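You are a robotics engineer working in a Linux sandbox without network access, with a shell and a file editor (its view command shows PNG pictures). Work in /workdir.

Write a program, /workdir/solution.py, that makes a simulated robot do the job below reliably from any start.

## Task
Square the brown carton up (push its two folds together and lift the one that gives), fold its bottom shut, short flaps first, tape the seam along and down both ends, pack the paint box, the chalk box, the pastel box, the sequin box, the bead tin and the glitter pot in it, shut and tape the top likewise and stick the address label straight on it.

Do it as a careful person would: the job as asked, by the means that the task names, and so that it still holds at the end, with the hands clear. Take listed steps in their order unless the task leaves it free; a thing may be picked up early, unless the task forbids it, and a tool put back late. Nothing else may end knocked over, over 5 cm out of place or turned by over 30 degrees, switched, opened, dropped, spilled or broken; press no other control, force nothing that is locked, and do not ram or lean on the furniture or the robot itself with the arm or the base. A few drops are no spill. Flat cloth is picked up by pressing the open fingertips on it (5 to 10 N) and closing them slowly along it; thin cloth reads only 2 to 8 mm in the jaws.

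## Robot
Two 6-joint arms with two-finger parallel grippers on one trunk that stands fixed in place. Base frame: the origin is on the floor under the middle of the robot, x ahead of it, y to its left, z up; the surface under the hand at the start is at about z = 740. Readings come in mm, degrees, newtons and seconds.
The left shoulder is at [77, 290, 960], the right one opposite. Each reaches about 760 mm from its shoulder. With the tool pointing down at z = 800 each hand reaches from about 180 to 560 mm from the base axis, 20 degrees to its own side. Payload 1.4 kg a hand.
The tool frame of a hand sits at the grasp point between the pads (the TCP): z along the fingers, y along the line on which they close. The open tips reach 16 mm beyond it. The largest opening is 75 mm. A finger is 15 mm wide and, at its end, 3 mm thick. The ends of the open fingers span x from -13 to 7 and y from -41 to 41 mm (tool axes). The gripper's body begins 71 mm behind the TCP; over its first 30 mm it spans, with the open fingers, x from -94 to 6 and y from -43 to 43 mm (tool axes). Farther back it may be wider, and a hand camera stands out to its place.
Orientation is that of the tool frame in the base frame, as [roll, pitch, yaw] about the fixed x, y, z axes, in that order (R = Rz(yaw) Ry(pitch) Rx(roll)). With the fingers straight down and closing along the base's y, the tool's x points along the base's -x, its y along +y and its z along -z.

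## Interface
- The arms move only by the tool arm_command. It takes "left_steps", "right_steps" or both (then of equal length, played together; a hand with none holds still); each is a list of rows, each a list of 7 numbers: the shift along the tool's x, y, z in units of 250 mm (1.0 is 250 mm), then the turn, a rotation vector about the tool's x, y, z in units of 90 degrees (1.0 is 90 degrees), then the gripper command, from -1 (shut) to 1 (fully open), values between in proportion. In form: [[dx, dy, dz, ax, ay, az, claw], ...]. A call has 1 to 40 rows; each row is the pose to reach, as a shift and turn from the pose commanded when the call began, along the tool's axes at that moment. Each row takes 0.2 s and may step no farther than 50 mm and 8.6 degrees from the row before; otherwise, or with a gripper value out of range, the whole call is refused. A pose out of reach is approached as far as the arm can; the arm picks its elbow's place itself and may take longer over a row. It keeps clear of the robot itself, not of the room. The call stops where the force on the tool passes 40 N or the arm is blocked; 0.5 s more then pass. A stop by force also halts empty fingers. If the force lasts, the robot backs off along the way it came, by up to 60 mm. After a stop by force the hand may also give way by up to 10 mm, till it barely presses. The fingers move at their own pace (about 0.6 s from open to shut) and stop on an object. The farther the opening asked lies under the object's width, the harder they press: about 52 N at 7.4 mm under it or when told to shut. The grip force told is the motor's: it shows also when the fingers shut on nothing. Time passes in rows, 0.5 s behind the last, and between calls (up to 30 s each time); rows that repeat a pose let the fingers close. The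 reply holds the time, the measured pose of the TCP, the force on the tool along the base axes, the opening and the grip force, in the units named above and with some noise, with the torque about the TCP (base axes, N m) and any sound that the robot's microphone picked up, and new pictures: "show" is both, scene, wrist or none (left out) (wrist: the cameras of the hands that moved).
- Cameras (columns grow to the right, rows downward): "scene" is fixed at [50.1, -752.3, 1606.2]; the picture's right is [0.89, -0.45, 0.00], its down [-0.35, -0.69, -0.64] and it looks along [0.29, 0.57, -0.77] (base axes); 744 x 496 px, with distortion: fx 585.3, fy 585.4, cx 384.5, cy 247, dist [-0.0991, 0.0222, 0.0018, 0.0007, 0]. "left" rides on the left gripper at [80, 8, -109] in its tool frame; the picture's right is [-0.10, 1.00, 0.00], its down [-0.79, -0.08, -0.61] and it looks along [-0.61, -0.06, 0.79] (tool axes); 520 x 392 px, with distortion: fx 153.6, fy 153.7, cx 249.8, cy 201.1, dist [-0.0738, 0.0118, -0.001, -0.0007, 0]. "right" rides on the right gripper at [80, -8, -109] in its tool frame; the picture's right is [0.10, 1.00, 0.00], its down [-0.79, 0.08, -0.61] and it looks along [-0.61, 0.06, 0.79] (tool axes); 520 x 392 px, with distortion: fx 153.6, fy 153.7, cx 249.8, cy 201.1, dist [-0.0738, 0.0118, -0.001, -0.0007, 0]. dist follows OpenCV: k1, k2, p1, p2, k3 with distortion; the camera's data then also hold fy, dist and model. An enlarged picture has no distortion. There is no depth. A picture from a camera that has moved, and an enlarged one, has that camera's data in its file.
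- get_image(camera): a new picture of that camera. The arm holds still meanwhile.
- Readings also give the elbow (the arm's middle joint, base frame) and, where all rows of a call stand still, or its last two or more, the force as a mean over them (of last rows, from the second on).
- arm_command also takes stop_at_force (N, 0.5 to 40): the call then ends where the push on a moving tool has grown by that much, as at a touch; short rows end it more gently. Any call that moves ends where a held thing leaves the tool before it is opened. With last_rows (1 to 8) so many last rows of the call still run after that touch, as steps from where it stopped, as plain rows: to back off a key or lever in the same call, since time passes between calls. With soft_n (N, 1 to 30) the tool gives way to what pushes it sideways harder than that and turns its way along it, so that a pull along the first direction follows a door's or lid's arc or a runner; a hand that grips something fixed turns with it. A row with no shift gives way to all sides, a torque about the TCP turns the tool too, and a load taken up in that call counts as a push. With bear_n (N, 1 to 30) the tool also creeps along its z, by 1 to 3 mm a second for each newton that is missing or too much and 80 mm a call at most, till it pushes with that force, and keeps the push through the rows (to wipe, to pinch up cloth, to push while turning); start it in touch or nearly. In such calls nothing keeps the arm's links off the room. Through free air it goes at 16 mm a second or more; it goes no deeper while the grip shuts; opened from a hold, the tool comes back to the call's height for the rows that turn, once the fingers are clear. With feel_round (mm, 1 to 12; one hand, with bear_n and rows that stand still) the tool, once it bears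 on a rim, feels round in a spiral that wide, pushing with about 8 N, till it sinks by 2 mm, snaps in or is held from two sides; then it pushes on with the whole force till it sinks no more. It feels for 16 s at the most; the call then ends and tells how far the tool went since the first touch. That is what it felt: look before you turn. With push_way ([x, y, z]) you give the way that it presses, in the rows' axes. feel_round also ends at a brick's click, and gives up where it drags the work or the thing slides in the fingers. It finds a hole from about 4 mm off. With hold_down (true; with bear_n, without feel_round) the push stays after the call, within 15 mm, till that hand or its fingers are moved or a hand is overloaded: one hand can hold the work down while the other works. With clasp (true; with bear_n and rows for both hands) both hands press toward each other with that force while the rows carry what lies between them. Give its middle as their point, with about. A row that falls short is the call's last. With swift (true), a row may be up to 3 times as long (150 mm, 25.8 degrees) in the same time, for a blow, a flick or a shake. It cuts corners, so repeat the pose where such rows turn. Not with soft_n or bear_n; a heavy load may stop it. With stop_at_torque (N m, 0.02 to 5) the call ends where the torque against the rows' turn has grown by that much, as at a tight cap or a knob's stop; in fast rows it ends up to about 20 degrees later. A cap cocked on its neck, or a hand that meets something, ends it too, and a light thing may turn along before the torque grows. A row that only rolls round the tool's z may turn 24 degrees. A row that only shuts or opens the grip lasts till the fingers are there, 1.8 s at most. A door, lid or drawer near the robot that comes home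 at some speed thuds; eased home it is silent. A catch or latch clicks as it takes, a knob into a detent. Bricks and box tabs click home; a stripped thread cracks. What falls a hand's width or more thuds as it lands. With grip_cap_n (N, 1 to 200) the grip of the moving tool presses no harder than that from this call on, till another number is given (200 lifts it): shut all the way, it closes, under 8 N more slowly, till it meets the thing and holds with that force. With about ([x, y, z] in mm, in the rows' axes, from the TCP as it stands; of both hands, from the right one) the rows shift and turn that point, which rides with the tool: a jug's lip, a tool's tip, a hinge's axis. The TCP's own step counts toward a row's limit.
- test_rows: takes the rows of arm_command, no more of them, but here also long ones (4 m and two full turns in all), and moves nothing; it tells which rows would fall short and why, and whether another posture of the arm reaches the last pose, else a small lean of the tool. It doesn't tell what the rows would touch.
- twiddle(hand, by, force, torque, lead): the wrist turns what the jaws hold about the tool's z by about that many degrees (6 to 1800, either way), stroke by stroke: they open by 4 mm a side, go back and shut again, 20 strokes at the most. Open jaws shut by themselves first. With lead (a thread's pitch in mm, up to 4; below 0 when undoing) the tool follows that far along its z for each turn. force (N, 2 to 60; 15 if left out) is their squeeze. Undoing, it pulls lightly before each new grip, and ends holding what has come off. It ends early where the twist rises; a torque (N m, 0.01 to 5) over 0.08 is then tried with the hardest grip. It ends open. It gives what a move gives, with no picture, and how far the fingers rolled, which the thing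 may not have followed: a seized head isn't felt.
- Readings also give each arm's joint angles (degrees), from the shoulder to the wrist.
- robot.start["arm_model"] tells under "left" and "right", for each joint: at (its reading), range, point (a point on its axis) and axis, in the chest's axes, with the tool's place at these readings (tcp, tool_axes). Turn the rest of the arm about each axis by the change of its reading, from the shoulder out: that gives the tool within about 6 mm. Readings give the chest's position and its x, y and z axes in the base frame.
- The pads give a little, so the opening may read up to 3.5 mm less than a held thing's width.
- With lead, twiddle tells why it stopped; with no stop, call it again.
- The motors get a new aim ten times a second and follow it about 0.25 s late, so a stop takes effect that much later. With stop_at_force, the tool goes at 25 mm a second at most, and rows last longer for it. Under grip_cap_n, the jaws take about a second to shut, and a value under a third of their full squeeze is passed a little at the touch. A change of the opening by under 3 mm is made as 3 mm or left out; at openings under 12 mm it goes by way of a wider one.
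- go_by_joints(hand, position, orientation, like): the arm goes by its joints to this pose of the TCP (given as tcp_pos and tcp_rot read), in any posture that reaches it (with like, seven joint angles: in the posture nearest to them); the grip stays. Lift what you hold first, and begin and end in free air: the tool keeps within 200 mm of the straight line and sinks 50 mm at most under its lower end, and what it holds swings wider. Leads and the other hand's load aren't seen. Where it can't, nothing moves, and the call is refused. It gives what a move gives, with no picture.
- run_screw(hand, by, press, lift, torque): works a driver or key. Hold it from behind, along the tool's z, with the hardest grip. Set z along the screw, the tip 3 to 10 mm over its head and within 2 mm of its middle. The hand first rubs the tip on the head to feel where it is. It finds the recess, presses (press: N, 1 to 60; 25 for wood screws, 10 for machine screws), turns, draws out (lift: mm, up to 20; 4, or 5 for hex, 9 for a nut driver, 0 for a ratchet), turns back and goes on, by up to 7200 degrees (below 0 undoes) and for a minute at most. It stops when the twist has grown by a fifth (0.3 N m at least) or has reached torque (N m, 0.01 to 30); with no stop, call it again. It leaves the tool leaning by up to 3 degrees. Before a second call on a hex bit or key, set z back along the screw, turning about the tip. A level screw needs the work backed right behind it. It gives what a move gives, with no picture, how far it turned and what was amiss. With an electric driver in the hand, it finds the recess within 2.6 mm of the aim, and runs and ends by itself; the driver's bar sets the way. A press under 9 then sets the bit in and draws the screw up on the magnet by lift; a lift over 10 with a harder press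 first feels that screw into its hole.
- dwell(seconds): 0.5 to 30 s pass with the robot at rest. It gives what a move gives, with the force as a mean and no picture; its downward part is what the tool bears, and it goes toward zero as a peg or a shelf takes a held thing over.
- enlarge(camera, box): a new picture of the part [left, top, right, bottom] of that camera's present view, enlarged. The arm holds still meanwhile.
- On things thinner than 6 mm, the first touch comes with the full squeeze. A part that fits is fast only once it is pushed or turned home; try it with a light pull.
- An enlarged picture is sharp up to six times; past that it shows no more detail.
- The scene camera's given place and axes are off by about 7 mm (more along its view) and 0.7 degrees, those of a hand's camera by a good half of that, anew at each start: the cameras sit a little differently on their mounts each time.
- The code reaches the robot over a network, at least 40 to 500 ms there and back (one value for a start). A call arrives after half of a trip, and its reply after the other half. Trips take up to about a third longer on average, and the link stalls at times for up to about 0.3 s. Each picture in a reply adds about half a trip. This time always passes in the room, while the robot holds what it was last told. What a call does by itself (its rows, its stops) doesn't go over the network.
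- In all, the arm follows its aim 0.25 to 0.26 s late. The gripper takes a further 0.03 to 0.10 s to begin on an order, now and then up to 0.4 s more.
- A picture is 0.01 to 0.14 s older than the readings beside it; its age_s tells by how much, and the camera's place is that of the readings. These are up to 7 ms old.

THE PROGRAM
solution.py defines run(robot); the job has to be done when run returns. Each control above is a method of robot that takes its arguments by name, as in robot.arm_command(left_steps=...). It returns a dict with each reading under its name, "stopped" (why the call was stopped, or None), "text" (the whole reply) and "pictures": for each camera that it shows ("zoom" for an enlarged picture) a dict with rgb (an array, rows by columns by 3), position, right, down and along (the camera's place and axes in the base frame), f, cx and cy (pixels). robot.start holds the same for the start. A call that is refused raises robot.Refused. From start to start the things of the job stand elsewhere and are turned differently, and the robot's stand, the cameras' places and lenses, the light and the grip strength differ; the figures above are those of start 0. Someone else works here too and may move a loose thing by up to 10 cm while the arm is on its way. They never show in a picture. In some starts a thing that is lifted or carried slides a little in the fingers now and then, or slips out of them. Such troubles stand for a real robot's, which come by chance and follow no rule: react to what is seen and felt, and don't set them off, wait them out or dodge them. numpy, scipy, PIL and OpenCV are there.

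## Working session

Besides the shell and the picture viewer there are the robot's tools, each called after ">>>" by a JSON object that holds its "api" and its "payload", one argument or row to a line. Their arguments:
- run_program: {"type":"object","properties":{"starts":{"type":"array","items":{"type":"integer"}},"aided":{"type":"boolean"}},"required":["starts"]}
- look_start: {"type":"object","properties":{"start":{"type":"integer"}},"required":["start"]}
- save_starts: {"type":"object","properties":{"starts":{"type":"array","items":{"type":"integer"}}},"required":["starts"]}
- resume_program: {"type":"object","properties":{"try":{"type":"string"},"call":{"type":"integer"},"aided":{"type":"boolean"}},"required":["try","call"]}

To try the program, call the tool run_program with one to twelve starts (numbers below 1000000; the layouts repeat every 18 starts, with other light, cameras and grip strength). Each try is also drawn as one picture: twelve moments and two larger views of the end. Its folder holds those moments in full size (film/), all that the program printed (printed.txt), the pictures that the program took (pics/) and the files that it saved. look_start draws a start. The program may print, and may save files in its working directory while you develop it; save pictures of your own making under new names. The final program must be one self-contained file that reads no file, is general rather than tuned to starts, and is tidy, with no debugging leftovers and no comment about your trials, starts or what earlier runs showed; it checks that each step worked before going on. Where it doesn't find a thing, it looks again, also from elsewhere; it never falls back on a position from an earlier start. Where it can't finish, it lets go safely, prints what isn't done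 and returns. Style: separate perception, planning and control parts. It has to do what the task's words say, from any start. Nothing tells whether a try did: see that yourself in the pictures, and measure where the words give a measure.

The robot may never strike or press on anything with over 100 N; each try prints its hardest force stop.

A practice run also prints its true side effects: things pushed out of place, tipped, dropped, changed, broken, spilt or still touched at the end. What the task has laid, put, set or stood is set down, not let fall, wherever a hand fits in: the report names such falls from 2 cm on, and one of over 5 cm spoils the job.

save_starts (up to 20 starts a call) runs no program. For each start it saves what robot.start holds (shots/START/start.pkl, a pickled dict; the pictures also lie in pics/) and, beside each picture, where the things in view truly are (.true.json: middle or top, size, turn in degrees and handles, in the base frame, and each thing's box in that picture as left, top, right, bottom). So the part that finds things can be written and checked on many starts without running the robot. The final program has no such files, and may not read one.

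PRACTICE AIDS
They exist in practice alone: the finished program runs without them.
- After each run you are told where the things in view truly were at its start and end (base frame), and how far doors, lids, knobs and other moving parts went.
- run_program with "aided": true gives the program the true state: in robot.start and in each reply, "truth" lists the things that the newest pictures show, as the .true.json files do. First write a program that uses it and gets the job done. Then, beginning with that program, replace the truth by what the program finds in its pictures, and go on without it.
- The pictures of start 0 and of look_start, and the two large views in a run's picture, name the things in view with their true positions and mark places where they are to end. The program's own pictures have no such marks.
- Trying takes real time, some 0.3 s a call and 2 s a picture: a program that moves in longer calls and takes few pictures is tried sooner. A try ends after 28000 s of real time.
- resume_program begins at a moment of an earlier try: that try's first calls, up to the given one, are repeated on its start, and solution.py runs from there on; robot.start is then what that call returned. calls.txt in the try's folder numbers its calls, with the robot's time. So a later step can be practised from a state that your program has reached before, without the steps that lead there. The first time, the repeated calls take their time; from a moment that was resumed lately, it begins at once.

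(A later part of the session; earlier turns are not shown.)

```bash
cd /workdir && cat m/e_plan.py; sed -n 1,150p m/e_plan2.py
```

```text
# ====================================================================================================== planning
class Path(namedtuple('Path', 'poses wrenches')):
    """Tool poses, each with the force and torque (N m, about the TCP) that the tool is to exert there."""

    @classmethod
    def through(cls, poses, force=(0, 0, 0), at=FINGERTIP):
        poses = np.reshape(poses, (-1, 4, 4))
        force = np.broadcast_to(np.asarray(force, float), (len(poses), 3))
        return cls(poses, np.hstack([force, np.cross(rotate(poses, at), force) / 1000]))

    def then(self, other):
        return Path(np.concatenate([self.poses, other.poses]), np.concatenate([self.wrenches, other.wrenches]))

    def part(self, first, last=None):
        return Path(self.poses[first:last], self.wrenches[first:last])

    def divided(self, counts):
        """The same path with each leg cut into so many steps."""
        legs = [(k, np.arange(1, n + 1) / n) for k, n in enumerate(counts)]
        poses = [between(*self.poses[k:k + 2], share) for k, share in legs]
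        wrenches = [self.wrenches[k] + np.outer(share, self.wrenches[k + 1] - self.wrenches[k]) for k, share in legs]
        return self.part(0, 1).then(Path(np.concatenate(poses), np.concatenate(wrenches)))


Load = namedtuple('Load', 'balls centre weight width')  # what a hand holds, in its tool frame
NO_LOAD = Load(np.zeros((0, 4)), np.zeros(3), 0.0, 0.0)


class Gauge:
    """Measures how far an arm stays from the things, from the robot and from the other arm, less an allowance."""

    def __init__(self, hand, carried, boxes, other, touching):
        self.hand, self.carried, self.boxes, self.other = hand, carried, boxes, other
        self.first = TIP_BALLS if touching else 0

    def __call__(self, q):
        centres, radii = arm_balls(self.hand, q, self.carried)
        near = centres[..., self.first:, :]
        padded = radii[self.first:] + np.minimum(0.04 * norm(near - centres[..., :1, :]), 12)
        low, high = near.reshape(-1, 3).min(0), near.reshape(-1, 3).max(0)
        free = near[..., 2] - TABLE
        for box in self.boxes:
            corners = box.corners().reshape(-1, 3)
            if np.all(corners.min(0) < high + 80) and np.all(corners.max(0) > low - 80):
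                free = np.minimum(free, box.distance(near))
        for box in TRUNK_BOXES:
            free[..., :-UPPER_ARM_BALLS] = np.minimum(free[..., :-UPPER_ARM_BALLS], box.distance(near[..., :-UPPER_ARM_BALLS, :]) - 12)
        free = (free - padded).min(-1)
        n = len(self.carried)
        own = self.apart((centres[..., :n, :], radii[:n]), (centres[..., n + 2:, :], radii[n + 2:]))
        free = np.minimum(free, own - 8)
        return free if self.other is None else np.minimum(free, self.from_other(q))

    def from_other(self, q):
        return self.apart(arm_balls(self.hand, q, self.carried), self.other) - 20

    @staticmethod
    def apart(some, others):
        (a, ra), (b, rb) = some, others
        squares = (a * a).sum(-1)[..., :, None] + (b * b).sum(-1)[..., None, :] - 2 * a @ np.swapaxes(b, -1, -2)
        return (np.sqrt(np.maximum(squares, 0)) - ra[:, None] - rb).min((-1, -2))


class Planner:
    """Finds tool poses, and ways between them, that the arms reach without touching anything."""
    ROOM = 4.0  # degrees to be left to the joints' ends

    def __init__(self, arms):
        self.arms, self.obstacles = arms, {}

    def gauge(self, hand, opening=None, touching=False, without=(), boxes=(), other=True):
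        """`other`: the other arm as it stands (True), not at all (None), or at all of given tool poses."""
        arm, second = self.arms[hand], self.arms[OTHER[hand]]
        if other is not None:
            poses = second.goal[None] if other is True else other
            centres, radii = arm_balls(second.hand, inverse(second.hand, poses)[0], second.balls())
            other = centres.reshape(-1, 3), np.tile(radii, len(poses))
        boxes = list(boxes) + [box for name, some in self.obstacles.items() if name not in without for box in some]
        return Gauge(hand, arm.balls(opening, loaded=not touching), boxes, other, touching)

    def choose(self, gauge, build, centre, spread, cost=None, rounds=5):
        """The parameters near `centre` whose poses, build(parameters)[:, waypoint], are easiest; and the margin left."""
        centre, spread = np.asarray(centre, float), np.asarray(spread, float)

        def margins(tried):
            poses = build(tried)
            q, room = inverse(gauge.hand, poses)
            return room.min(-1) - self.ROOM, gauge(q).min(-1), poses

        def merit(tried):
            room, free, poses = margins(tried)
            ease = sum(4 * np.minimum(m, 0) + 6 * np.tanh(np.maximum(m, 0) / 8) for m in (room, free))
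            return ease - (((tried - centre) / spread) ** 2).sum(-1) - (cost(poses) if cost else 0)

        best, _ = search(merit, centre, spread, rounds)
        return best, min(float(m[0]) for m in margins(best[None])[:2])

    def solve(self, gauge, build, centre, spread, what, cost=None, least=-3.0):
        """The easiest parameters and their poses; raises Trouble if even they leave too little room."""
        for widen in (1, 2):
            best, margin = self.choose(gauge, build, centre, widen * np.asarray(spread, float), cost, 3 + widen * len(centre) // 2)
            if margin >= least:
                return best, build(best[None])[0]
        raise Trouble(f'the {gauge.hand} arm has no room to {what}')

    def viewpoint(self, hand, points, sight, spread=(20, 10, 40, 50), gauge=None):
        """A tool pose from which the camera sees these points; `sight` is heading, downward pitch, distance and roll."""
        gauge = gauge or self.gauge(hand)
        middle = (points.min(0) + points.max(0)) / 2

        def build(p):
            axes = tool_axes(p[:, [0, 1, 3]])
            return pose(middle - p[:, 2:3] * axes[..., 2], axes @ rot(EY, p[:, 4]))[:, None] @ pose(-eye_of(hand))

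        def hidden(poses):
            T = poses[:, 0]
            rays = apply_each(inv(T), points) - eye_of(hand)
            outside = (np.abs(heading(rays[..., [2, 0]]) + 38) > 49) | (np.abs(heading(rays[..., [2, 1]])) > 50)
            blocked = covered(rays, gauge.carried[:-CAMERA_BALLS, :3] - eye_of(hand), gauge.carried[:-CAMERA_BALLS, 3])
            sight_lines = points + np.linspace(0.1, 0.7, 7)[:, None, None, None] * (apply(T, eye_of(hand))[:, None] - points)
            blocked |= (TRUNK_BOXES[0].distance(sight_lines.reshape(-1, 3)).reshape(sight_lines.shape[:3]) < 5).any(0)
            if gauge.other is not None:
                blocked |= covered(rays, apply_each(inv(T), gauge.other[0]) - eye_of(hand), gauge.other[1])
            return 30 * (outside | blocked).mean(-1)

        best, margin = self.choose(gauge, build, (*sight, 8), (*spread, 10), hidden)
        if margin < -2:
            raise Trouble('no place to look from')
        return build(best[None])[0, 0]

    def route(self, hand, goal, gauge=None):
        """Tool poses that lead from where the hand is to `goal`, straight in the joints or by way of two postures; or None."""
        gauge = gauge or self.gauge(hand)
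        ends = np.stack([self.arms[hand].goal, goal])
        q_ends, rooms = inverse(hand, ends)
        free_ends, random = gauge(q_ends), np.random.default_rng(1)
        share = np.linspace(0, 1, 11)[1:, None]
        for attempt in range(10):
            if attempt == 0:
                vias = between_postures(q_ends, vec(1, 2)[None] / 3)
            else:
                back = ends @ pose(-EZ * random.uniform(0, 30 * attempt, (50, 2, 1)))
                moved = shifted(back, random.normal(0, 12 * attempt, (50, 2, 3)) + EZ * random.uniform(0, 60 + 30 * attempt, (50, 2, 1)))
                vias = inverse(hand, moved)[0]
                vias += (vias[:, ::-1] - vias) * random.uniform(0, 0.6, (50, 2, 6)) * (random.random((50, 2, 1)) < 0.5)
                vias = np.clip(vias, JOINT_RANGE[:, 0] + 8, JOINT_RANGE[:, 1] - 8)
            stops = np.concatenate([np.broadcast_to(q_ends[0], vias[:, :1].shape), vias, np.broadcast_to(q_ends[1], vias[:, :1].shape)], 1)
            q = (stops[:, :-1, None] + share * np.diff(stops, axis=1)[:, :, None]).reshape(len(stops), -1, 6)
            distances, angles = gap(forward(hand, q)[..., None, :, :], ends)
            wanted = 32 - 2 * attempt
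            needed = np.minimum(wanted, (free_ends - 1.5 + wanted / 130 * (distances + angles)).min(-1))
            good = np.all((gauge(q) >= needed) & (joint_room(q) >= min(self.ROOM, *rooms) - 1), -1)
            if good.any():
                lengths = np.abs(np.diff(stops, axis=1) * (2, 2, 2, 1, 1, 0.5)).max(-1).sum(-1)
                return forward(hand, paced(hand, stops[np.argmin(np.where(good, lengths, np.inf))]))
        return None

    def way_out(self, hand):
        """The freest of some short straight ways from where the hand is."""
        tool = self.arms[hand].tool
        level = vec(cos(np.arange(0, 360, 60)), sin(np.arange(0, 360, 60)), 0)
        directions = unit(np.vstack([EZ, -tool[:3, 2], EZ - tool[:3, 2], level + EZ, level + 0.2 * EZ]))
        ways = shifted(tool, directions[:, None] * vec(15, 35, 70)[:, None])
        q, room = inverse(hand, ways)
        free = np.minimum(self.gauge(hand)(q), 25) + 3 * np.minimum(room, 0)
        return ways[np.argmax(free.sum(-1) + 10 * directions[:, 2])]


def covered(rays, centres, radii):
    """Which of the rays from the origin meet a ball before their end."""
    along = unit(rays) @ np.swapaxes(centres, -1, -2)
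    inside = (centres * centres).sum(-1)[..., None, :] - along ** 2 < radii ** 2
    return np.any(inside & (along > 0) & (along < norm(rays)[..., None]), -1)


def between_postures(q, share):
    return q[0] + share[..., None] * (q[1] - q[0])


def paced(hand, stops, step=32.0, turn=6.5):
    """Postures along the straight lines between these, a row apart."""
    q = np.concatenate([between_postures(stops[k:k + 2], np.linspace(0, 1, 30)) for k in range(len(stops) - 1)])
    poses = forward(hand, q)
    distances, angles = gap(poses[:-1], poses[1:])
    rows = np.r_[0, np.cumsum(np.maximum(distances / step, angles / turn) + 1e-6)]
    marks = np.linspace(0, rows[-1], int(rows[-1]) + 2)[1:]
    return np.stack([np.interp(marks, rows, joint) for joint in q.T], -1)


def blend(knots, marks, places):
    """Knots (stack, knot, value), given at `marks`, interpolated at `places`."""
    return np.einsum('kw,nkc->nwc', [np.interp(places, marks, one) for one in np.eye(len(marks))], knots)


def clearance(points, boxes):
    """The least distance from the points of each shape in a stack to any of the boxes."""
    return np.min([box.distance(points).min(-1) for box in boxes], 0)


# ------------------------------------------------------------------------------------------- squaring the carton up
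FLAT, AJAR = 6.0, 38.0  # the shears under which the tube counts as flat, and under which it has to be lifted by its fold
STOP_UNTIL = 104.0  # the shear up to which the left fold is held
NEAREST_TUBE = 340.0  # how far from the robot the tube has to lie


def plan_stop(planner, tube, upright):
    """The left tips over the table next to the left fold, on it, and out of the leaning tube's way.

    The flat tube gives only if `upright` tips meet it between its two layers, so their foremost corner is to be at that height.
    """
    points = vec(0, LENGTH / 2 + 4, 0) + vec(0, (25, 0, 40), (70, 0, 50))

    def cost(poses):
        corners = rotate(inv(tube.frame) @ poses[:, :1], TIP_CORNERS)
        foremost = np.exp(-corners[..., 1])
        return 3 * np.abs((foremost * corners[..., 2]).sum(-1) / foremost.sum(-1) - corners[..., 2].min(-1) - 2.6) * upright

    def build(p):
        return tube.frame @ tip_at(points, leaning(p[:, None]))

    gauge = planner.gauge('left', 0, touching=True, other=None)
    return planner.solve(gauge, build, (8, -32 if upright else -48, 0), (14, 6 if upright else 4, 18), 'hold the left fold', cost)[1]


def plan_lift(planner, tube, force):
    """The right tips over the table, on it, at the right fold, and then lifting that along its arc: poses, and forces from the fold on.

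    The push grows to `force` with the fold just off the table. From there on it presses along the wall and keeps the tube down.
    """
    flat = tube.shear < FLAT
    shears = np.minimum((2 if flat else tube.shear) + vec(0, 7, 7, 7, 7, 13, 22, 32, 44, 58, 72, 86, 100), 102)
    folds = vec(0, -LENGTH / 2 - WIDTH * cos(shears), WIDTH * sin(shears) - (0 if flat else 6))
    points = np.vstack([vec(0, folds[0, 1] + vec(-30, -14), (folds[0, 2] + 55, 0)), folds])
    along = np.minimum(vec(9, 9, 18, force - 4, force, 19, 12, 9, 8, 8, 8, 8, 8), force if flat else 8)
    opening = np.interp(shears, (9, 25, 90), (1, 2.5, 3.5))
    forces = along[:, None] * vec(0, cos(shears), -sin(shears)) + opening[:, None] * vec(0, sin(shears), cos(shears))
    gauge = planner.gauge('right', 0, touching=True, without=['carton'], other=None)
    poses = planner.solve(gauge, lambda p: tube.frame @ tip_at(points, leaning(p[:, None])), (5, 15, 0), (14, 2, 8), 'lift the right fold')[1]
    return poses, rotate(tube.frame, forces)


def plan_shear(planner, tube, shears, opening):
    """The right tips coming up to the right wall and pushing it through these angles: poses and forces.

    Past square, open fingers lie astride the wall's upper crease and press the tube onto the table, so that it cannot slide.
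    """
    shears = np.r_[shears[0], shears[0], shears]
    pitch = np.maximum(shears / 2, 25)
    below = np.clip(opening / 2 / sin(shears / 2), 18, 48)
    points = apply(Tube(tube.frame, shears).short_wall(-1), vec(0, below - WIDTH, -3))
    points += rotate(tube.frame, vec(0, sin(pitch), cos(pitch)) * opening / 2)
    points[:2] += rotate(tube.frame, ((0, -60, 50), (0, -35, 0)))
    down_the_wall = np.interp(shears, (96, STOP_UNTIL, 137), (0, 12, 6))[:, None] * vec(0, cos(shears), -sin(shears))
    forces = rotate(tube.frame, (opening > 0) * (down_the_wall + np.interp(shears, (60, 100), (0, 4))[:, None] * vec(0, sin(shears), cos(shears))))

    def build(p):
        return tip_at(points, tube.frame[:3, :3] @ leaning(vec(8, 90 - pitch, 0) + blend(p.reshape(-1, 2, 3), (40, 140), shears)))

    gauge = planner.gauge('right', opening, touching=True, without=['carton'], other=None)
    return planner.solve(gauge, build, np.zeros(6), (14, 6, 12, 12, 2, 6), 'push the right wall')[1], forces


# ------------------------------------------------------------------------------------- carrying between both hands
def plan_clasp(planner, hand, frames, rolls, half, spin, carton_at):
    """One hand's poses for carrying the carton between the fingertips, with a way in before and a way out behind.

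    `frames` are level, midway between the tips and with y through them; the tips turn about that line by `rolls`.
    They keep their grip only while the fingers are nearly level.
    """
    s, ends = SIDE[hand], np.r_[0, 0, np.arange(len(frames)), -1, -1]
    frames, rolls = frames[ends], np.asarray(rolls, float)[ends]
    away = np.zeros((len(ends), 3))
    away[[0, 1, -2, -1]] = ((0, 50 * s, 60), (0, 25 * s, 0), (0, 25 * s, 0), (0, 50 * s, 60))
    places = np.clip(np.arange(len(ends)) - 2, 0, len(ends) - 5) / (len(ends) - 5)

    def build(p):
        ahead = sin(blend(p[:, 1:, None], np.linspace(0, 1, 4), places)[..., 0])
        fingers = unit(vec(ahead, -s * np.sqrt(1 - ahead ** 2), -0.235))
        swing = np.cross(-s * EY, fingers)
        swing = from_rotvec((unit(swing) * np.degrees(np.arcsin(norm(swing)))[..., None]).reshape(-1, 3)).reshape(*ahead.shape, 3, 3)
        return frames @ tip_at(s * half * EY + away, swing @ aim(-s * EY, rotate(rot(EY, p[:, :1] + rolls), -EX)))

    gauge = planner.gauge(hand, 0, touching=True, without=['carton'], boxes=carton_at(frames, rolls), other=None)
    return planner.solve(gauge, build, (spin, 12, 12, 12, 12), (25, 13, 13, 13, 13), 'clasp the carton')[1]


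# --------------------------------------------------------------------------------------------------- the flaps
def crease_torque(angles):
    """N mm that it takes to fold a flap on."""
    return np.interp(angles, (0, 15, 90, 150), (0, 240, 360, 370))


def plan_fold(planner, hand, carton, k, angles):
    """A hand coming up to flap k and folding it through these angles, and the forces for that."""
    angles = np.r_[angles[0], angles[0], angles]
    radii, side = np.interp(angles, (0, 90, 140), (68, 61, 58)), carton.side(k)
    flaps = carton.flap(k, angles)
    points = apply(flaps, vec(0, 4, radii))
    points[:2] += rotate(side, ((0, 35, 60), (0, 16, 4)))
    inward = heading(-side[:3, 1])
    nominal = vec(0.5 * inward - 35 * SIDE[hand], np.interp(angles, (0, 90, 150), (22, 48, 72)), 0)
    middle = -(WIDTH if k % 2 else LENGTH) / 2
    others_half = Box.spanning(side, (-130, middle - 80, 0), (130, middle + 9, 220))
    others = [carton.flap_box(j) for j in range(4) if j % 2 != k % 2] + [others_half]

    def build(p):
        return tip_at(points, tool_axes(nominal + blend(p.reshape(-1, 3, 3), (0, 75, 150), angles)))

    gauge = planner.gauge(hand, 0, touching=True, without=['carton'], boxes=carton.wall_boxes() + others + [carton.flap_box(k, angles)], other=None)
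    poses = planner.solve(gauge, build, np.zeros(9), (16, 9, 25) * 3, 'fold a flap')[1]
    return poses, -flaps[:, :3, 1] * (crease_torque(angles) / radii)[:, None]


def plan_pinch(planner, hand, moving, k, along, other=None):
    """How a hand pinches the upright long flap k of a moving carton, near this place along the seam.

    Gives the merit of that, and the poses: above the flap, on it along the way, and above it.
    """
    above, options = vec(60, *np.zeros(len(moving.frame) - 2), 60), []
    gauge = planner.gauge(hand, 40, touching=True, without=['carton'], boxes=moving.boxes(), other=other)
    for way in (0, 180):
        def build(p, way=way):
            return raised(moving.flap(k) @ pose(vec(np.clip(p[:, :1], -100, 100), 0, FLAP - 10), leaning(vec(p[:, 1:], 0, way))), above)

        best, margin = planner.choose(gauge, build, (along * (2 - k), 0), (40, 20))
        options.append((min(margin, 12) - 0.05 * norm(best - (along * (2 - k), 0)), build(best[None])[0]))
    return max(options, key=lambda option: option[0])


def plan_turn(planner, carton, goal):
    """A hand that takes the carton to this frame by a long flap, and its poses."""
    moving = carton._replace(frame=between(carton.frame, goal, np.r_[0, np.linspace(0, 1, 7), 1]))
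    options = [(*plan_pinch(planner, hand, moving, k, 0), hand) for hand, k in itertools.product(HANDS, (1, 3))]
    merit, poses, hand = max(options, key=lambda option: option[0])
    if merit < -5:
        raise Trouble('neither arm has room to turn the carton')
    return hand, poses
```

```bash
cd /workdir && sed -n 150,400p m/e_plan2.py; cat m/b_body.py | sed -n 1,100p
```

```text
def plan_unskew(planner, carton, overshoot):
    """Both hands' poses as each holds a long flap and they shear the carton past square and back to it."""
    skews = carton.skew * vec(1, 1, 0.5, 0, 0, 0, 0) - np.sign(carton.skew) * overshoot * vec(0, 0, 0, 0, 1, 0, 0)
    moving, options = carton._replace(frame=np.tile(carton.frame, (len(skews), 1, 1)), skew=skews), []
    for k in (1, 3):
        merit, left = plan_pinch(planner, 'left', moving, k, 70)
        second_merit, right = plan_pinch(planner, 'right', moving, 4 - k, -70, left)
        options.append((min(merit, second_merit), {'left': left, 'right': right}))
    merit, plans = max(options, key=lambda option: option[0])
    if merit < -8:
        raise Trouble('the arms have no room to square the standing carton')
    return plans


def plan_seam_hold(planner, carton, first):
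    """The left hand's open fingers over both long flaps, then pressing them from the angle `first` to flat; with openings and forces."""
    angles = np.r_[first, np.linspace(first, 90, 6)]
    radius = max(70.0, (WIDTH / 2 + 3 - FULL_OPENING / 2) / sin(first))
    radii = np.interp(angles, (first, 90), (radius, 70))
    points = apply(inv(carton.frame) @ carton.flap(3, angles), vec(0, 4, radii))
    openings = np.minimum(2 * points[:, 0], FULL_OPENING)
    points = vec(0, 10, points[:, 2] + 45 * (np.arange(7) == 0))

    def build(p):
        return carton.frame @ tip_at(points, tool_axes(vec(p[:, :1], blend(p[:, 1:, None], (45, 90), angles)[..., 0], 0)))

    gauge = planner.gauge('left', FULL_OPENING, touching=True, without=['carton'], boxes=carton.wall_boxes(), other=None)
    poses = planner.solve(gauge, build, (-88, 50, 60), (3, 6, 6), 'hold the seam')[1]
    return poses, openings, 2 * crease_torque(angles) * 1.1 / radii * sin(angles)


def plan_press(planner, hand, frame, points, angles, other=None):
    """Closed fingertips that reach these points of a frame, and the places above them, in one posture near `angles`."""
    points = np.asarray(points, float)
    places = np.concatenate([points + 35 * EZ, points])
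    gauge = planner.gauge(hand, 0, touching=True, other=other)
    poses = planner.solve(gauge, lambda p: frame @ tip_at(places, tool_axes(p[:, None])), angles, (20, 6, 30), 'press on the carton', least=-12)[1]
    return poses[len(points):]


def plan_drag(planner, frame, goal, points):
    """Both hands' poses with their tips on these two points of a thing, on its way from one frame to the other."""
    frames = between(frame, goal, np.linspace(0, 1, 7))
    left = plan_press(planner, 'left', pose(), apply(frames, points[0]), (-60, 55, 0))
    return {'left': left, 'right': plan_press(planner, 'right', pose(), apply(frames, points[1]), (45, 55, 0), left)}


# ------------------------------------------------------------------------------------------------------ the tape gun
TAPING_GRIP, TURNING_GRIP = vec(-192, -2, 3, 180), vec(-190, -2, 10, 0)
UPRIGHT, LEANING = 88.0, 40.0  # the handle's slope at the first and at the last end of the seam
DOWN_THE_ENDS = 52.0


def gun_load(grip):
    local = inv(gun_grip(grip))
    return Load(np.column_stack([apply_each(local, GUN_BALLS[:, :3]), GUN_BALLS[:, 3]]), apply(local, GUN_CENTRE), GUN_WEIGHT, 22.0)


def taping_pose(carton, y, z, slope):
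    """The gun's frame with its roller across the seam at y, z from the middle of the carton's top."""
    x = -vec(0, cos(slope), sin(slope))
    return carton.frame @ pose(vec(0, y, carton.top + np.asarray(z, float)), aim(np.broadcast_to(-EX, x.shape), x))


def slope_at(y):
    return np.interp(y, (-76, 95), (UPRIGHT, LEANING))


def taping_yaw(carton, station):
    """How the carton has to stand for the gun to pass between the left arm and the robot's trunk."""
    return 47.0 if carton.middle == ON_FLAPS else float(np.interp(station[0], (390, 425), (32, 39)))


def plan_gun_grasp(planner, gun, grip):
    """The easiest grip near this one for the lying gun, and the margin that it leaves."""
    def build(p):
        return raised(gun @ gun_grip(grip + p * (0, 0, 1, 0))[:, None], vec(70, 0))

    best, margin = planner.choose(planner.gauge('right', 50, touching=True, without=['gun'], other=None), build, (0,), (1.5,), rounds=2)
    return grip + best * vec(0, 0, 1, 0), margin


def plan_gun_place(planner, gun, keep_clear):
    """A place near this one where the lying gun can be taken with either grip."""
    gauge = planner.gauge('right', 50, touching=True, without=['gun', 'carton'], other=None)
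    boxes = keep_clear + [box for name, some in planner.obstacles.items() if name not in ('gun', 'carton') for box in some]
    handle, balls = pose((TAPING_GRIP[0], 32.5, 0)), GUN_BALLS[:, :3]
    rightmost = apply_each(gun, balls)[:, 1].min()

    def frames(p):
        return lying(p, GUN_LYING) @ inv(handle)

    def build(p):
        return raised(frames(p)[:, None] @ gun_grip([TAPING_GRIP, TURNING_GRIP] * 2), vec(0, 0, 70, 70))

    def cost(poses):
        points = apply_each(poses[:, 0] @ inv(gun_grip(TAPING_GRIP)), balls)
        free = np.min([(box.distance(points) - GUN_BALLS[:, 3]).min(-1) for box in boxes], 0)
        return np.maximum(25 - free, 0) + 0.5 * np.maximum(rightmost - 70 - points[..., 1].min(-1), 0)

    here = flat_place(gun @ handle)
    return frames(planner.solve(gauge, build, here + (0, 0, 25), (40, 40, 30), 'turn the tape gun', cost, 0)[0])


# ---------------------------------------------------------------------------------------------------- the goods
# The goods go in two piles, to either side of the seam and clear of the short flaps' swing.
PILES = {1: ('paint box', 'sequin box', 'bead tin'), -1: ('chalk box', 'pastel box', 'glitter pot')}
Pick = namedtuple('Pick', 'here there grip width margin')  # the tool at both ends and in the good's frame; the width it holds


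def packed_pose(carton, good, tilt=0.0):
    """Where a good belongs in the carton; tilted inward about its lower edge, it leaves the hand room at the wall."""
    side, names = next((side, names) for side, names in PILES.items() if good.name in names)
    below = names[:names.index(good.name)]
    height = 2 * CARD + sum(other.size[2] for other in GOODS if other.name in below)
    edge = pose(side * good.size[1] / 2 * EY)
    return carton.frame @ level_pose(side * (37 - len(below)), 0, height, 90) @ turned(edge, EX, -side * tilt) @ inv(edge)


def good_load(good, pick):
    length, width, height = good.size
    centres = vec(np.linspace(-1, 1, 3) * (length - width + 20) / 2, 0, height / 2)
    return Load(np.column_stack([apply_each(inv(pick.grip), centres), np.full(3, width / 2 + 2)]), np.zeros(3), 0.6, pick.width)


def plan_pick(planner, good, frame, destination, freely=False):
    """How the left hand takes a good to its destination. With `freely` it may lean far, and the good may land turned.

    A box may be taken either way round and a round good from any side; the fingers lean only along the faces that they hold.
    """
    length, width, height = good.size
    options = []
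    for here, there in itertools.product(range(0, 360, 90 if good.round or (freely and length < 65) else 180), (0, 180)):
        across = length if here % 180 else width
        slide = 0 if good.round or here % 180 else (length - 45) / 3

        def grips(p, here=here, slide=slide):
            turn = level_pose(0, 0, 0, here + good.round * p[..., 2])
            return turn, pose(vec(np.clip(p[..., 0], -slide, slide), 0, FINGERTIP[2] + 0.3 * height), leaning(vec(p[..., 1], 0, 0)))

        def build(p, there=there, grips=grips):
            turn, grip = grips(p)
            ends = np.stack([frame @ turn @ grip, turned(destination, EZ, there + p[:, 3]) @ grip], 1)
            return raised(ends[:, [0, 0, 1, 1]], vec(0, 70, 0, 60 if freely else 35))

        gauge = planner.gauge('left', across + 8, touching=True, without=[good.name, 'packed'], other=None)
        best, margin = planner.choose(gauge, build, np.zeros(4), (8, 30, 30, 50) if freely else (8, 6, 30, 2), rounds=5)
        options.append(Pick(*build(best[None])[0, [0, 2]], np.matmul(*grips(best)), across, margin))
    return max(options, key=lambda pick: min(pick.margin, 6) - 5 * norm(pick.here[:2, 2]))


def plan_way_in(planner, pick, carton):
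    """Poses from over the upright flaps down to just over the good's place; high up, the hand has to lean outward."""
    heights = np.linspace(TABLE + carton.middle + ON_FLAPS + 22 - (pick.there @ inv(pick.grip))[2, 3], 30, 7)
    outward = unit(place_of(pick.there)[:2] - shoulder('left')[:2])

    def build(p):
        knots = np.concatenate([np.zeros((len(p), 1, 4)), p.reshape(-1, 2, 4)], 1)
        k = blend(knots, heights[[-1, 3, 0]], heights)
        return pose(place_of(pick.there) + vec(k[..., 0], k[..., 1], heights), rot(EY, -k[..., 2]) @ rot(EX, k[..., 3]) @ pick.there[:3, :3])

    centre = np.r_[0, 0, 6 * outward, 0, 0, 18 * outward]
    return planner.solve(planner.gauge('left', pick.width + 7, other=None), build, centre, (10, 10, 6, 6, 20, 20, 12, 12), 'reach into the carton', least=-10)[1]


# ---------------------------------------------------------------------------------------------------- the label
LABEL_FROM_SEAM, LABELLING_YAW, LABEL_PINCH = 41.0, -25.0, -53.0
LAYING = vec((-43, -43, -46, -51), (95, 45, 30, 15), (5, 5, 10, 24))  # the tool's x, z and pitch as the label comes down


def label_tool(label, x, z, pitch, roll):
    """The right tool lying on its side, in line with the label."""
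    return label @ pose(vec(x, 0, z), tool_axes(vec(0, pitch, roll)))


def label_load(roll):
    centres = vec((-20, 15, 15, 45, 45), (0, 20, -20, 20, -20), (0, -10, -10, -28, -28))
    return Load(np.column_stack([apply_each(inv(label_tool(pose(), LABEL_PINCH, 0, 0, roll)), centres), np.full(5, 22)]), np.zeros(3), 0.01, 0.0)


def labelling_place(station, label):
    """Where the carton leaves the right hand room at the feeder."""
    return level_pose(station[0], max(station[1], label[1, 3] + 300, -60), TABLE, LABELLING_YAW)


def label_place(carton):
    """Where the label belongs: along the seam, on the far flap."""
    return carton.frame @ level_pose(LABEL_FROM_SEAM, 0, carton.top, 90)


def plan_label_pinch(planner, label, place):
    """The right hand's roll, and its poses: before the label's free end, at it, and with the label lifted off."""
    options = []
    for roll in (90, -90):
        def build(p, roll=roll):
            pitch = np.clip(p, 3, 35)
            back = vec(50, 0, 0)
            return label_tool(label, LABEL_PINCH - back * cos(pitch), back * sin(pitch) + vec(0, 0, 70), pitch, roll)

        gauge = planner.gauge('right', 30, touching=True, without=['feeder'], other=None)
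        best, margin = planner.choose(gauge, build, (8,), (12,), rounds=3)
        room = inverse('right', label_tool(place, *LAYING.T, roll))[1].min() - planner.ROOM
        options.append((min(margin, room, 6) - 0.1 * best[0], roll, build(best[None])[0]))
    merit, roll, poses = max(options, key=lambda option: option[0])
    if merit < -9:
        raise Trouble('the right arm has no room to take the label')
    return roll, poses


# ------------------------------------------------------------------------------------------------- places to work at
def plan_station(planner, sheet):
    """Where the carton is to stand while it is worked on."""
    places = vec(min(sheet[0, 3] - 148, 425), np.arange(-120, -39, 10), TABLE + 10)
    goods = [box for good in GOODS for box in planner.obstacles[good.name]]
    free = np.minimum(clearance(places[:, None], goods), 185) + 0.5 * np.minimum(clearance(places[:, None], planner.obstacles['gun']), 300)
    return places[np.argmax(free - 0.1 * np.abs(places[:, 1] + 100)), :2]


def packing_place(station, sheet):
    """The station, or a place nearer to the robot, where the left hand reaches upright into the carton."""
    x, y, _ = shoulder('left')
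    return vec(np.clip(x + np.sqrt(485 ** 2 - (y - station[1]) ** 2), sheet[0, 3] - 330, station[0]), station[1])


def plan_staging(planner, good):
    """A free place near the left arm for a good that lies too far away to be taken upright."""
    places = np.array([(x, y, TABLE + 10) for x in range(330, 520, 20) for y in range(130, 400, 20)], float)
    free = clearance(places[:, None], [box for name, some in planner.obstacles.items() if name != good.name for box in some])
    place = places[np.argmax(np.minimum(free, 110) - 0.1 * norm(places[:, :2] - (430, 270)))]
    return level_pose(*place[:2], TABLE, 0)


# ============================================================================================== the robot's body
HANDS = ('left', 'right')
SIDE = {'left': 1.0, 'right': -1.0}
OTHER = {'left': 'right', 'right': 'left'}
JOINT_RANGE = np.array([[-148, 173], [-88, 118], [2, 175], [-88, 88], [2, 178], [-118, 118]], float)
STIFFNESS = vec(80, 80, 80, 10, 10, 10)  # N m per radian
UPPER_ARM, FOREARM, WRIST, HAND = 264.0, vec(245, 0, 60), 74.0, vec(166.3, 0, -44)
TOOL_AXES = np.array([[0, 0, 1], [0, 1, 0], [-1, 0, 0]], float)
LINK_MASSES = [(1, (0, 0, 132), 1.47), (2, (122, 0, 50), 0.98), (3, (50, 0, 10), 0.47), (4, (10, 0, 0), 0.4),
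               (5, (70, 0, 0), 0.7)]  # link, centre, kg
FINGERTIP = vec(0, 0, 16)
TIP_CORNERS = vec((-8, -8, 7, 7), (-3, 3, -3, 3), 0)  # of the shut fingers' end
FULL_OPENING = 75.0
TRUNK_BOXES = [Box.spanning(pose(), *span) for span in (((-90, -425, 815), (164, 425, 855)), ((-90, -425, 855), (130, 425, 893)),
                                                        ((-95, -32, 893), (-25, 32, 1600)))]


def shoulder(hand):
    return vec(60, 300 * SIDE[hand], 960)


def joint_axes(hand):
    s = SIDE[hand]
    return [-s * EZ, EY, EY, EY, s * EZ, -s * EX]


def link_frames(hand, q):
    """The frames of the six links and of the tool."""
    angles = np.moveaxis(q - vec(0, 0, 90, 0, 90, 0), -1, 0)
    origins = [shoulder(hand), 20 * EX, UPPER_ARM * EZ, FOREARM, WRIST * EX, np.zeros(3)]
    steps = [pose(origin, rot(axis, angle)) for origin, axis, angle in zip(origins, joint_axes(hand), angles)]
    return list(itertools.accumulate(steps + [pose(HAND, TOOL_AXES)], np.matmul))


def forward(hand, q):
    return link_frames(hand, q)[-1]


def joint_room(q):
    """Degrees left to the joints' ends and to the stretched elbow."""
    room = np.minimum(q - JOINT_RANGE[:, 0], JOINT_RANGE[:, 1] - q).min(-1)
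    return np.minimum(room, (q[..., 2] - heading(FOREARM[::2])) / 2)


def inverse(hand, T):
    """Joint angles for a tool pose, and the room that they leave (below zero: out of reach)."""
    s, fore = SIDE[hand], norm(FOREARM)
    R = T[..., :3, :3] @ TOOL_AXES.T
    wrist = place_of(T) - R @ HAND - shoulder(hand)
    azimuth = heading(wrist)
    R = rot(EZ, -azimuth) @ R
    pitch = np.arctan2(-R[..., 2, 0], R[..., 0, 0])
    x, z = norm(wrist[..., :2]) - 20 - WRIST * np.cos(pitch), wrist[..., 2] + WRIST * np.sin(pitch)
    stretch = (x * x + z * z - UPPER_ARM ** 2 - fore ** 2) / (2 * UPPER_ARM * fore)
    bend = np.arccos(np.clip(stretch, -1, 1))
    upper = np.degrees(np.arctan2(x, z) - np.arctan2(fore * np.sin(bend), UPPER_ARM + fore * np.cos(bend)))
    elbow = np.degrees(bend) + heading(FOREARM[::2])
    q = vec(-s * azimuth, upper, elbow, wrap(np.degrees(pitch) - upper - elbow + 90),
            90 + s * np.degrees(np.arcsin(np.clip(R[..., 1, 0], -1, 1))), -s * heading(R[..., 1, 1:] * (1, -1)))
    return q, np.minimum(joint_room(q), 60 * (1 - stretch))


def jacobian(hand, q, point=None, link=6):
    """Row j: how a point on a link (the TCP, if left out) moves and turns, in m and radians, for a radian of joint j."""
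    frames = link_frames(hand, q)
    point = apply(frames[link], np.zeros(3) if point is None else point)
    axes = np.stack([rotate(frame, axis) * (j <= link) for j, (frame, axis) in enumerate(zip(frames, joint_axes(hand)))], -2)
    levers = np.stack([point - place_of(frame) for frame in frames[:6]], -2) / 1000
    return np.concatenate([np.cross(axes, levers), axes], -1)


def gravity_torques(hand, q):
    return sum(-9.81 * mass * jacobian(hand, q, centre, link)[..., 2] for link, centre, mass in LINK_MASSES)


def point_stiffness(hand, q, point):
    """N per mm with which the soft joints hold a point of the tool in place."""
    J = jacobian(hand, q, point)[:, :3]
    return np.linalg.inv(J.T @ (J / STIFFNESS[:, None]) + 1e-3 * np.eye(3)) / 1000


def tool_axes(angles):
    """Tool orientation from the fingers' heading, downward pitch and roll (0: camera underneath)."""
    angles = np.asarray(angles, float)
    return rot(EZ, angles[..., 0]) @ rot(EY, angles[..., 1]) @ rot(EX, angles[..., 2]) @ TOOL_AXES


def leaning(angles):
    """Orientation of a tool that points down: its tips swung ahead and to the left, and its turn about itself."""
    angles = np.asarray(angles, float)
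    return rot(EY, -angles[..., 0]) @ rot(EX, angles[..., 1]) @ rot(EZ, angles[..., 2]) @ tool_axes((0, 90, 0))


def tip_at(points, axes):
    """Tool poses with the fingertips at these points."""
    return pose(points, axes) @ pose(-FINGERTIP)


def eye_of(hand):
    return vec(80, 8 * SIDE[hand], -109)
```

```bash
cd /workdir && RUN=080_start6 N=90 ./L "== 2" | grep -v "fit"; cat dev.py
```

```text
runs/080_start6
== 2 square the carton up call 54 t 99 real 98
 mv 55 l [288 138 1021] err [-2 2 -0] 0d F [-1 0 -1] w [0 0 0] o 0.0
 mv 57 r [296 -104 1005] err [3 -0 -0] 0d F [1 -0 1] w [0 0 0] o 0.0
 SEE 58 tube [314.8 115.4 14.7] 2 | T0 bb:0 fb:0 ft:0 lb:0 lt:0 lw:2
 mv 59 l [277 260 811] err [-0 1 1] 0d F [-0 0 2] w [0 0 0] o 0.0
 mv 60 r [396 -192 803] err [0 2 2] 0d F [-0 -0 1] w [0 0 0] o 0.0
 mv 61 l [284 236 753] err [1 1 1] 0d F [-2 1 3] w [0 0 0] o 0.0
 mv 61 r [393 -178 754] err [1 0 2] 0d F [-1 -0 2] w [0 0 0] o 0.0
 mv 62 l [286 240 738] err [3 4 -2] 2d F [-1 1 5] w [0 0 -5] o 0.0
 mv 62 r [383 -183 737] err [-9 -4 -3] 2d F [-3 -1 6] w [0 0 -4] o 0.0
 mv 63 l [286 240 737] err [3 5 -3] 2d F [-1 1 8] w [0 0 -8] o 0.0
 mv 63 r [388 -177 740] err [-3 -3 -2] 1d F [-1 -1 -1] w [0 0 0] o 0.0
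 mv 64 l [286 240 737] err [3 5 -3] 2d F [-1 0 7] w [0 0 -8] o 0.0
 mv 64 r [389 -176 741] err [-2 -2 -4] 1d F [1 0 -2] w [0 0 0] o 0.0
 mv 65 l [286 240 737] err [3 5 -3] 2d F [-1 1 8] w [0 0 -8] o 0.0
 mv 65 r [389 -177 743] err [-2 -2 -3] 1d F [-0 -0 -2] w [0 0 0] o 0.0
 mv 66 l [286 241 737] err [3 6 -3] 2d F [-1 -0 11] w [0 0 -12] o 0.0
 mv 66 r [389 -159 747] err [1 6 1] 1d F [2 -3 1] w [-1 4 0] o 0.0
 mv 67 l [286 241 736] err [3 6 -4] 2d F [-2 2 17] w [1 -2 -17] o 0.0
 mv 67 r [375 -119 756] err [-12 41 9] 10d F [-1 -0 -0] w [-2 9 1] o 0.0
 spans 0 371.30029759864976
 mv 68 l [286 241 737] err [3 6 -3] 2d F [-1 1 12] w [0 0 -13] o 0.0
 mv 68 r [380 -134 749] err [-7 26 6] 6d F [0 1 1] w [-1 5 0] o 0.0
 mv 69 l [283 237 742] err [-1 2 -2] 0d F [-1 -1 -1] w [0 0 0] o 0.0
 mv 69 r [394 -177 745] err [2 2 2] 1d F [4 1 -2] w [0 0 0] o 0.0
 mv 70 l [273 273 789] err [-0 -1 -1] 0d F [-3 -2 1] w [0 0 0] o 0.0
 mv 70 r [390 -179 790] err [-2 1 -3] 0d F [1 0 -2] w [0 0 0] o 0.0
 mv 71 l [278 120 1017] err [-0 -2 -2] 0d F [-0 -0 0] w [0 0 0] o 0.0
 mv 73 r [296 -81 997] err [1 -1 -2] 1d F [0 0 -1] w [0 0 0] o 0.0
 SEE 74 tube [313 118.7 15.6] 3 | T0 bb:0 bt:0 fb:0 lb:0 lt:0 lw:2
 mv 75 l [272 262 810] err [-1 -1 0] 0d F [2 1 1] w [0 0 0] o 0.0
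 mv 76 r [399 -188 804] err [-0 2 3] 0d F [0 2 0] w [0 0 0] o 0.0
 mv 77 l [281 240 753] err [1 2 1] 0d F [-3 0 2] w [0 0 0] o 0.0
 mv 77 r [396 -173 755] err [1 1 3] 0d F [1 -0 0] w [0 0 0] o 0.0
 mv 78 l [284 243 738] err [4 5 -2] 2d F [-1 0 5] w [0 0 -5] o 0.0
 mv 78 r [386 -178 737] err [-8 -4 -3] 2d F [-2 -1 5] w [0 0 -4] o 0.0
 mv 79 l [284 244 737] err [4 6 -3] 2d F [1 1 8] w [0 0 -8] o 0.0
 mv 79 r [391 -172 739] err [-3 -2 -1] 1d F [0 -0 -1] w [0 0 0] o 0.0
 mv 80 l [284 244 737] err [4 6 -3] 2d F [1 1 8] w [0 0 -8] o 0.0
 mv 80 r [391 -172 739] err [-2 -2 -2] 1d F [-1 -1 -1] w [0 0 0] o 0.0
 mv 81 l [284 244 737] err [4 6 -3] 2d F [1 1 8] w [0 0 -8] o 0.0
 mv 81 r [391 -172 739] err [-2 -2 -2] 1d F [-0 -0 -0] w [0 0 0] o 0.0
 mv 82 l [284 244 737] err [4 6 -3] 2d F [1 1 11] w [0 0 -12] o 0.0
 mv 82 r [387 -157 741] err [-4 4 -1] 1d F [1 -3 -1] w [-1 4 0] o 0.0
 mv 83 l [284 244 737] err [5 6 -3] 2d F [0 3 16] w [1 -2 -17] o 0.0
 mv 83 r [387 -154 741] err [-3 2 -0] 1d F [3 -9 -2] w [-2 9 1] o 0.0
 mv 84 l [284 244 737] err [5 6 -3] 2d F [-0 3 15] w [1 -2 -17] o 0.0
 mv 84 r [385 -154 758] err [-4 -0 -3] 1d F [4 -8 -2] w [-2 9 -0] o 0.0
 mv 85 l [285 242 737] err [5 4 -3] 2d F [-5 11 19] w [3 -11 -20] o 0.0
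 mv 85 r [383 -151 760] err [-7 3 -1] 2d F [6 -16 0] w [-5 17 -2] o 0.0
 mv 86 l [285 241 737] err [6 3 -3] 2d F [-5 16 18] w [4 -15 -20] o 0.0
 mv 86 r [382 -149 760] err [-7 5 -1] 2d F [6 -21 1] w [-6 22 -3] o 0.0
 mv 87 l [286 241 738] err [6 3 -2] 2d F [-5 21 18] w [5 -19 -20] o 0.0
 mv 87 r [381 -148 760] err [-8 6 -1] 2d F [6 -24 2] w [-7 26 -3] o 0.0
 mv 88 l [285 242 737] err [5 4 -3] 2d F [-5 11 17] w [3 -11 -20] o 0.0
 mv 88 r [379 -149 771] err [-9 1 -7] 2d F [6 -18 -1] w [-5 18 -3] o 0.0
 mv 89 l [285 244 736] err [5 6 -4] 2d F [-1 7 18] w [1 -5 -20] o 0.0
 mv 89 r [376 -146 794] err [-10 -4 -10] 3d F [3 -11 -0] w [-3 12 -3] o 0.0
 mv 90 l [284 244 736] err [5 6 -4] 2d F [-2 3 16] w [1 -2 -17] o 0.0
 mv 90 r [374 -134 823] err [-8 -6 -6] 2d F [3 -9 2] w [-2 9 -3] o 0.0
 mv 91 l [284 245 736] err [4 7 -4] 2d F [-0 2 14] w [0 -1 -16] o 0.0
 mv 91 r [370 -117 849] err [-6 -11 -7] 3d F [2 -10 4] w [-2 7 -4] o 0.0
 mv 92 l [279 245 739] err [-1 7 -1] 2d F [2 2 15] w [0 0 -15] o 0.0
 mv 92 r [365 -76 881] err [-2 -2 -1] 0d F [1 -8 5] w [-2 6 -5] o 0.0
 mv 93 l [279 245 739] err [-1 6 -1] 2d F [1 4 14] w [0 0 -13] o 0.0
 mv 93 r [356 -39 889] err [-1 -2 -9] 1d F [-1 -7 2] w [-1 5 -7] o 0.0
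 mv 94 l [279 245 739] err [-1 6 -1] 2d F [-1 4 9] w [0 0 -12] o 0.0
 mv 94 r [350 -35 892] err [5 -37 -12] 8d F [0 -11 5] w [-1 4 -8] o 0.0
 spans 11 326.3196492948837
 mv 96 r [378 -114 866] err [-0 -0 2] 0d F [1 -0 0] w [0 0 0] o 0.0
 mv 97 l [278 239 743] err [-2 1 -1] 1d F [-3 -1 1] w [0 0 0] o 0.0
 mv 97 r [383 -132 862] err [0 1 -2] 0d F [-0 -1 0] w [0 0 0] o 0.0
 mv 98 l [267 275 789] err [-2 -2 -1] 1d F [1 -1 -2] w [0 0 0] o 0.0
 mv 98 r [383 -133 911] err [-0 0 -3] 0d F [3 2 1] w [0 0 0] o 0.0
 mv 99 l [243 152 1065] err [1 -1 -1] 0d F [1 0 -0] w [0 0 0] o 0.0
 mv 101 r [250 -64 1052] err [1 0 -3] 1d F [1 -1 -0] w [0 0 0] o 0.0
 SEE 102 tube [315.8 124 15.3] 23 | T0 bb:0 bt:0 fb:0 lb:1 lt:0 lw:26 rb:-0
 mv 103 l [277 269 811] err [-0 1 1] 0d F [0 0 1] w [0 0 0] o 0.0
 mv 104 r [395 -172 856] err [-2 -1 0] 0d F [-1 1 2] w [0 0 0] o 0.0
 mv 105 l [283 246 753] err [-0 2 1] 0d F [-1 -0 2] w [0 0 0] o 0.0
 mv 105 r [394 -157 755] err [2 -1 3] 0d F [4 0 -0] w [0 0 0] o 0.0
 mv 106 l [286 250 737] err [2 6 -3] 2d F [-1 0 6] w [0 0 -5] o 0.0
 mv 106 r [388 -161 736] err [-5 -5 -4] 1d F [1 -0 4] w [0 0 -4] o 0.0
 mv 107 l [285 250 737] err [2 6 -3] 2d F [-1 1 8] w [0 0 -8] o 0.0
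 mv 107 r [390 -154 795] err [-1 -1 -3] 0d F [-0 -0 -2] w [0 0 0] o 0.0
 mv 108 l [285 250 737] err [2 6 -3] 2d F [-0 1 8] w [0 0 -8] o 0.0
 mv 108 r [390 -154 797] err [-1 -2 -3] 0d F [-1 -0 -1] w [0 0 0] o 0.0


# ---------------------------------------------------------------- development only
import pickle, io, traceback, base64, zlib, time, os
np.set_printoptions(precision=1, suppress=True, linewidth=170)
_logf = open('dev.txt', 'w')
def say(*a): print(*a, file=_logf, flush=True)
RESUME = None; UNTIL = None; VERBOSE = False; KEEP = True
class _P(pickle.Pickler):
    def persistent_id(self, o):
        if isinstance(o, Rec): return '#robot'
        if isinstance(o, type) and globals().get(o.__name__) is o and o.__module__ == Trouble.__module__: return o.__name__
def dumps(o):
    b = io.BytesIO(); _P(b).dump(o); return b.getvalue()
def loads(b, robot=None):
    u = pickle.Unpickler(io.BytesIO(b))
    class U(pickle.Unpickler):
        def persistent_load(self, n): return robot if n == '#robot' else globals()[n]
    return U(io.BytesIO(b)).load()
class Rec:
    def __init__(self, robot):
        self.robot, self.start, self.Refused = robot, robot.start, robot.Refused
        self.n = RESUME[0] if RESUME else 0; self.truth = {}; self.truth_seen = {}; self.fresh = {}; self.log = []; self.states = {}; self.t = 0; self.views = 0; self.tag = ''
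        self.note(robot.start)
    def note(self, r):
        self.t = r.get('t', self.t)
        if r.get('pictures'):
            self.fresh = {k['name']: k for k in r.get('truth') or []}; self.truth.update(self.fresh); self.truth_seen.update(self.fresh)
    def __getattr__(self, name):
        f = getattr(self.robot, name)
        def g(**kw):
            try: r = f(**kw)
            except self.Refused as e: say('  REFUSED', name, e); raise
            self.n += 1; self.note(r)
            if name not in ('enlarge', 'get_image'):
                extra = [l for l in r['text'].split('\n') if not l.startswith(('stops so far', 't:', 'left_', 'right_', 'chest', 'left joints', 'right joints', 'truth'))]
                if extra and not extra[0].startswith('heard: rip'): say('  !', self.n, name, ' | '.join(extra)[:260])
            self.log.append((self.n, name, kw, {k: v for k, v in r.items() if k not in ('pictures', 'truth')}))
            return r
        return g
_look, _move = Rig.look, Rig.move
def look(self, hand, points):
    v = _look(self, hand, points); R = self.robot; R.views += 1
    if KEEP: open('v%03d.pkl' % R.n, 'wb').write(dumps(dict(view=v, truth=R.fresh, tag=R.tag, calibration=self.calibration.values, t=R.t)))
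    return v
def move(self, paths, **kw):
    s = _move(self, paths, **kw)
    if VERBOSE:
        for h in paths:
            a = self.arms[h]
            say('  mv', self.robot.n, h[0], a.tip.round(), 'err', (a.tip - apply(a.goal, FINGERTIP)).round(), '%.0fd' % gap(a.tool, a.goal)[1], 'F', a.force.round(), 'w', a.wrench[:3].round(), 'o', a.opening)
    return s
Rig.look, Rig.move = look, move
def tcarton(t):
    ab=lambda n:''.join(w[0] for w in n.split()[2:4]); o=''
    a,b=t.get('brown carton left wall'),t.get('brown carton right wall'); k=t.get('brown carton')
    if k: o+="T%s "%k.get("tilt")
    if a and b: a,b=vec(*a['centre']),vec(*b['centre']); o+='mid %s yaw %.1f '%((a+b)/2,heading(a-b)-90)
    return o+' '.join('%s:%.0f'%(ab(n),k['now']) for n,k in sorted(t.items()) if 'carton' in n and 'now' in k and 'back wall' not in n and 'right wall' not in n)
def peek(job,cams=('scene',)):
    t={}
    for c in cams: t.update({k['name']:k for k in job.rig.robot.get_image(camera=c).get('truth') or []})
    say('   PEEK',job.rig.robot.n,tcarton(t)); return t
def snap(job,at,size=400,cam='scene'):
    R=job.rig.robot; p=R.start['pictures'].get('scene') or R.get_image(camera='scene')['pictures']['scene']; l=apply(inv(camera_pose(p)),at); u=l[:2]/l[2]*p['f']+(p['cx'],p['cy']); h=size/2*p['f']/l[2]*vec(1.5,1); u=np.clip(u,h,(744,496)-h)
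    cv2.imwrite('snap%04d.png'%R.n,R.enlarge(camera='scene',box=[int(v) for v in(*(u-h),*(u+h))])['pictures']['zoom']['rgb'][:,:,::-1])
def _wrap(name,report):
    f=getattr(Bench,name)
    def g(self,*a,**k):
        R=self.rig.robot; R.truth_seen={}; r=f(self,*a,**k); say('  SEE',R.n,name[4:],report(self,R.truth_seen,*a)); return r
    setattr(Bench,name,g)
def _d(frame,k,turn=0): return str(np.r_[place_of(frame)[:2]-k['centre'][:2],wrap(yaw_of(frame)-k['yaw']-turn,180)]) if k else '-'
_wrap('see_tube',lambda j,t:'%s %.0f | %s'%(flat_place(j.tube.frame),j.tube.shear,tcarton(t)))
_wrap('see_carton',lambda j,t,*a:'%s %s sk %.0f | %s'%(flat_place(j.carton.frame),j.carton.flaps.round(),j.carton.skew,tcarton(t)))
_wrap('see_gun',lambda j,t:'%s err %s'%(flat_place(j.gun),_d(j.gun@pose((-141.5,50.5,0)),t.get('red tape gun'))))
_wrap('see_label',lambda j,t:'%s err %s'%(flat_place(j.label),_d(j.label,t.get('address label'),90)))
_wrap('see_good',lambda j,t,g:'%s %s err %s'%(g.name,flat_place(j.goods[g]),_d(j.goods[g],t.get(g.name))))
_locate=locate; SCORES=[]
def locate(*a,**k):
    f=_locate(*a,**k)
    if VERBOSE or (f.agreement<0.6 and len(f.value)!=3): say('     fit',f.value.round(),'%.2f %.2f'%f[1:])
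    return f
class FRESH: pass
FRESH = FRESH(); FRESH.packed = []; FRESH.label_laid = False
def checkpoint(job, name, index):
    R = job.rig.robot; R.states[name] = (R.n, dumps((job, index, R.truth))); pickle.dump(R.states, open('states.pkl', 'wb'))
def run(robot):
    robot = Rec(robot); first = k = 0; t0 = time.time()
    if RESUME: job, first, robot.truth = loads(zlib.decompress(base64.b64decode(RESUME[1])), robot)
    else: job = Job(robot)
    for _a in job.arms.values(): vars(_a).setdefault('taken_at', None)
    for _k, _v in vars(Job.__new__(Job) if 0 else FRESH).items(): vars(job).setdefault(_k, _v)
    try:
        steps = job.steps()
        for k in range(first, len(steps)):
            checkpoint(job, str(k), k); robot.tag = str(k)
            if UNTIL is not None and k >= UNTIL: break
            say('== %d %s  call %d t %.0f real %.0f' % (k, steps[k][0], robot.n, robot.t, time.time() - t0))
            if not job.attempt(*steps[k]): checkpoint(job, 'e', k); return
        else: checkpoint(job, str(len(steps)), len(steps))
        if 'experiment' in globals(): experiment(job); checkpoint(job, 'x', k)
    except Exception: say(traceback.format_exc()); print('EXC', traceback.format_exc()[-300:]); checkpoint(job, 'e', k)
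    finally:
        say('== end call %d t %.0f real %.0f views %d' % (robot.n, robot.t, time.time() - t0, robot.views)); pickle.dump(robot.log, open('log.pkl', 'wb'))
def folds(job):
    t={}
    for c in ('right','left'): t.update({k['name']:k for k in job.rig.robot.get_image(camera=c).get('truth') or []})
    o=[]
    for h,n in (('right','brown carton right wall'),('left','brown carton left wall')):
        k=t.get(n)
        if k: p=vec(*k['pivot']); p=2*vec(*k['centre'])-p if h=='right' else p; o.append('%s %s s=%.1f'%(h[0],apply(inv(job.arms[h].tool),p).round(),k['now']))
    say('    FOLDS',*o)
WATCH = None; SNAP = 0
_hmove = Hands.move
def hmove(self, paths, **k):
    try: _hmove(self, paths, **k)
    finally:
        R = self.rig.robot
        if WATCH and WATCH[0] <= R.n <= WATCH[1]:
            t = {}
            for c in ('right', 'left', 'scene'):
                t.update({k['name']: k for k in R.get_image(camera=c).get('truth') or []})
                if 'brown carton left wall' in t and 'brown carton right wall' in t: break
            say('     W', R.n, tcarton(t))
            if SNAP: snap(self, np.mean([a.tip for a in self.arms.values() if a.hand in paths], 0), SNAP)
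Hands.move = hmove
```

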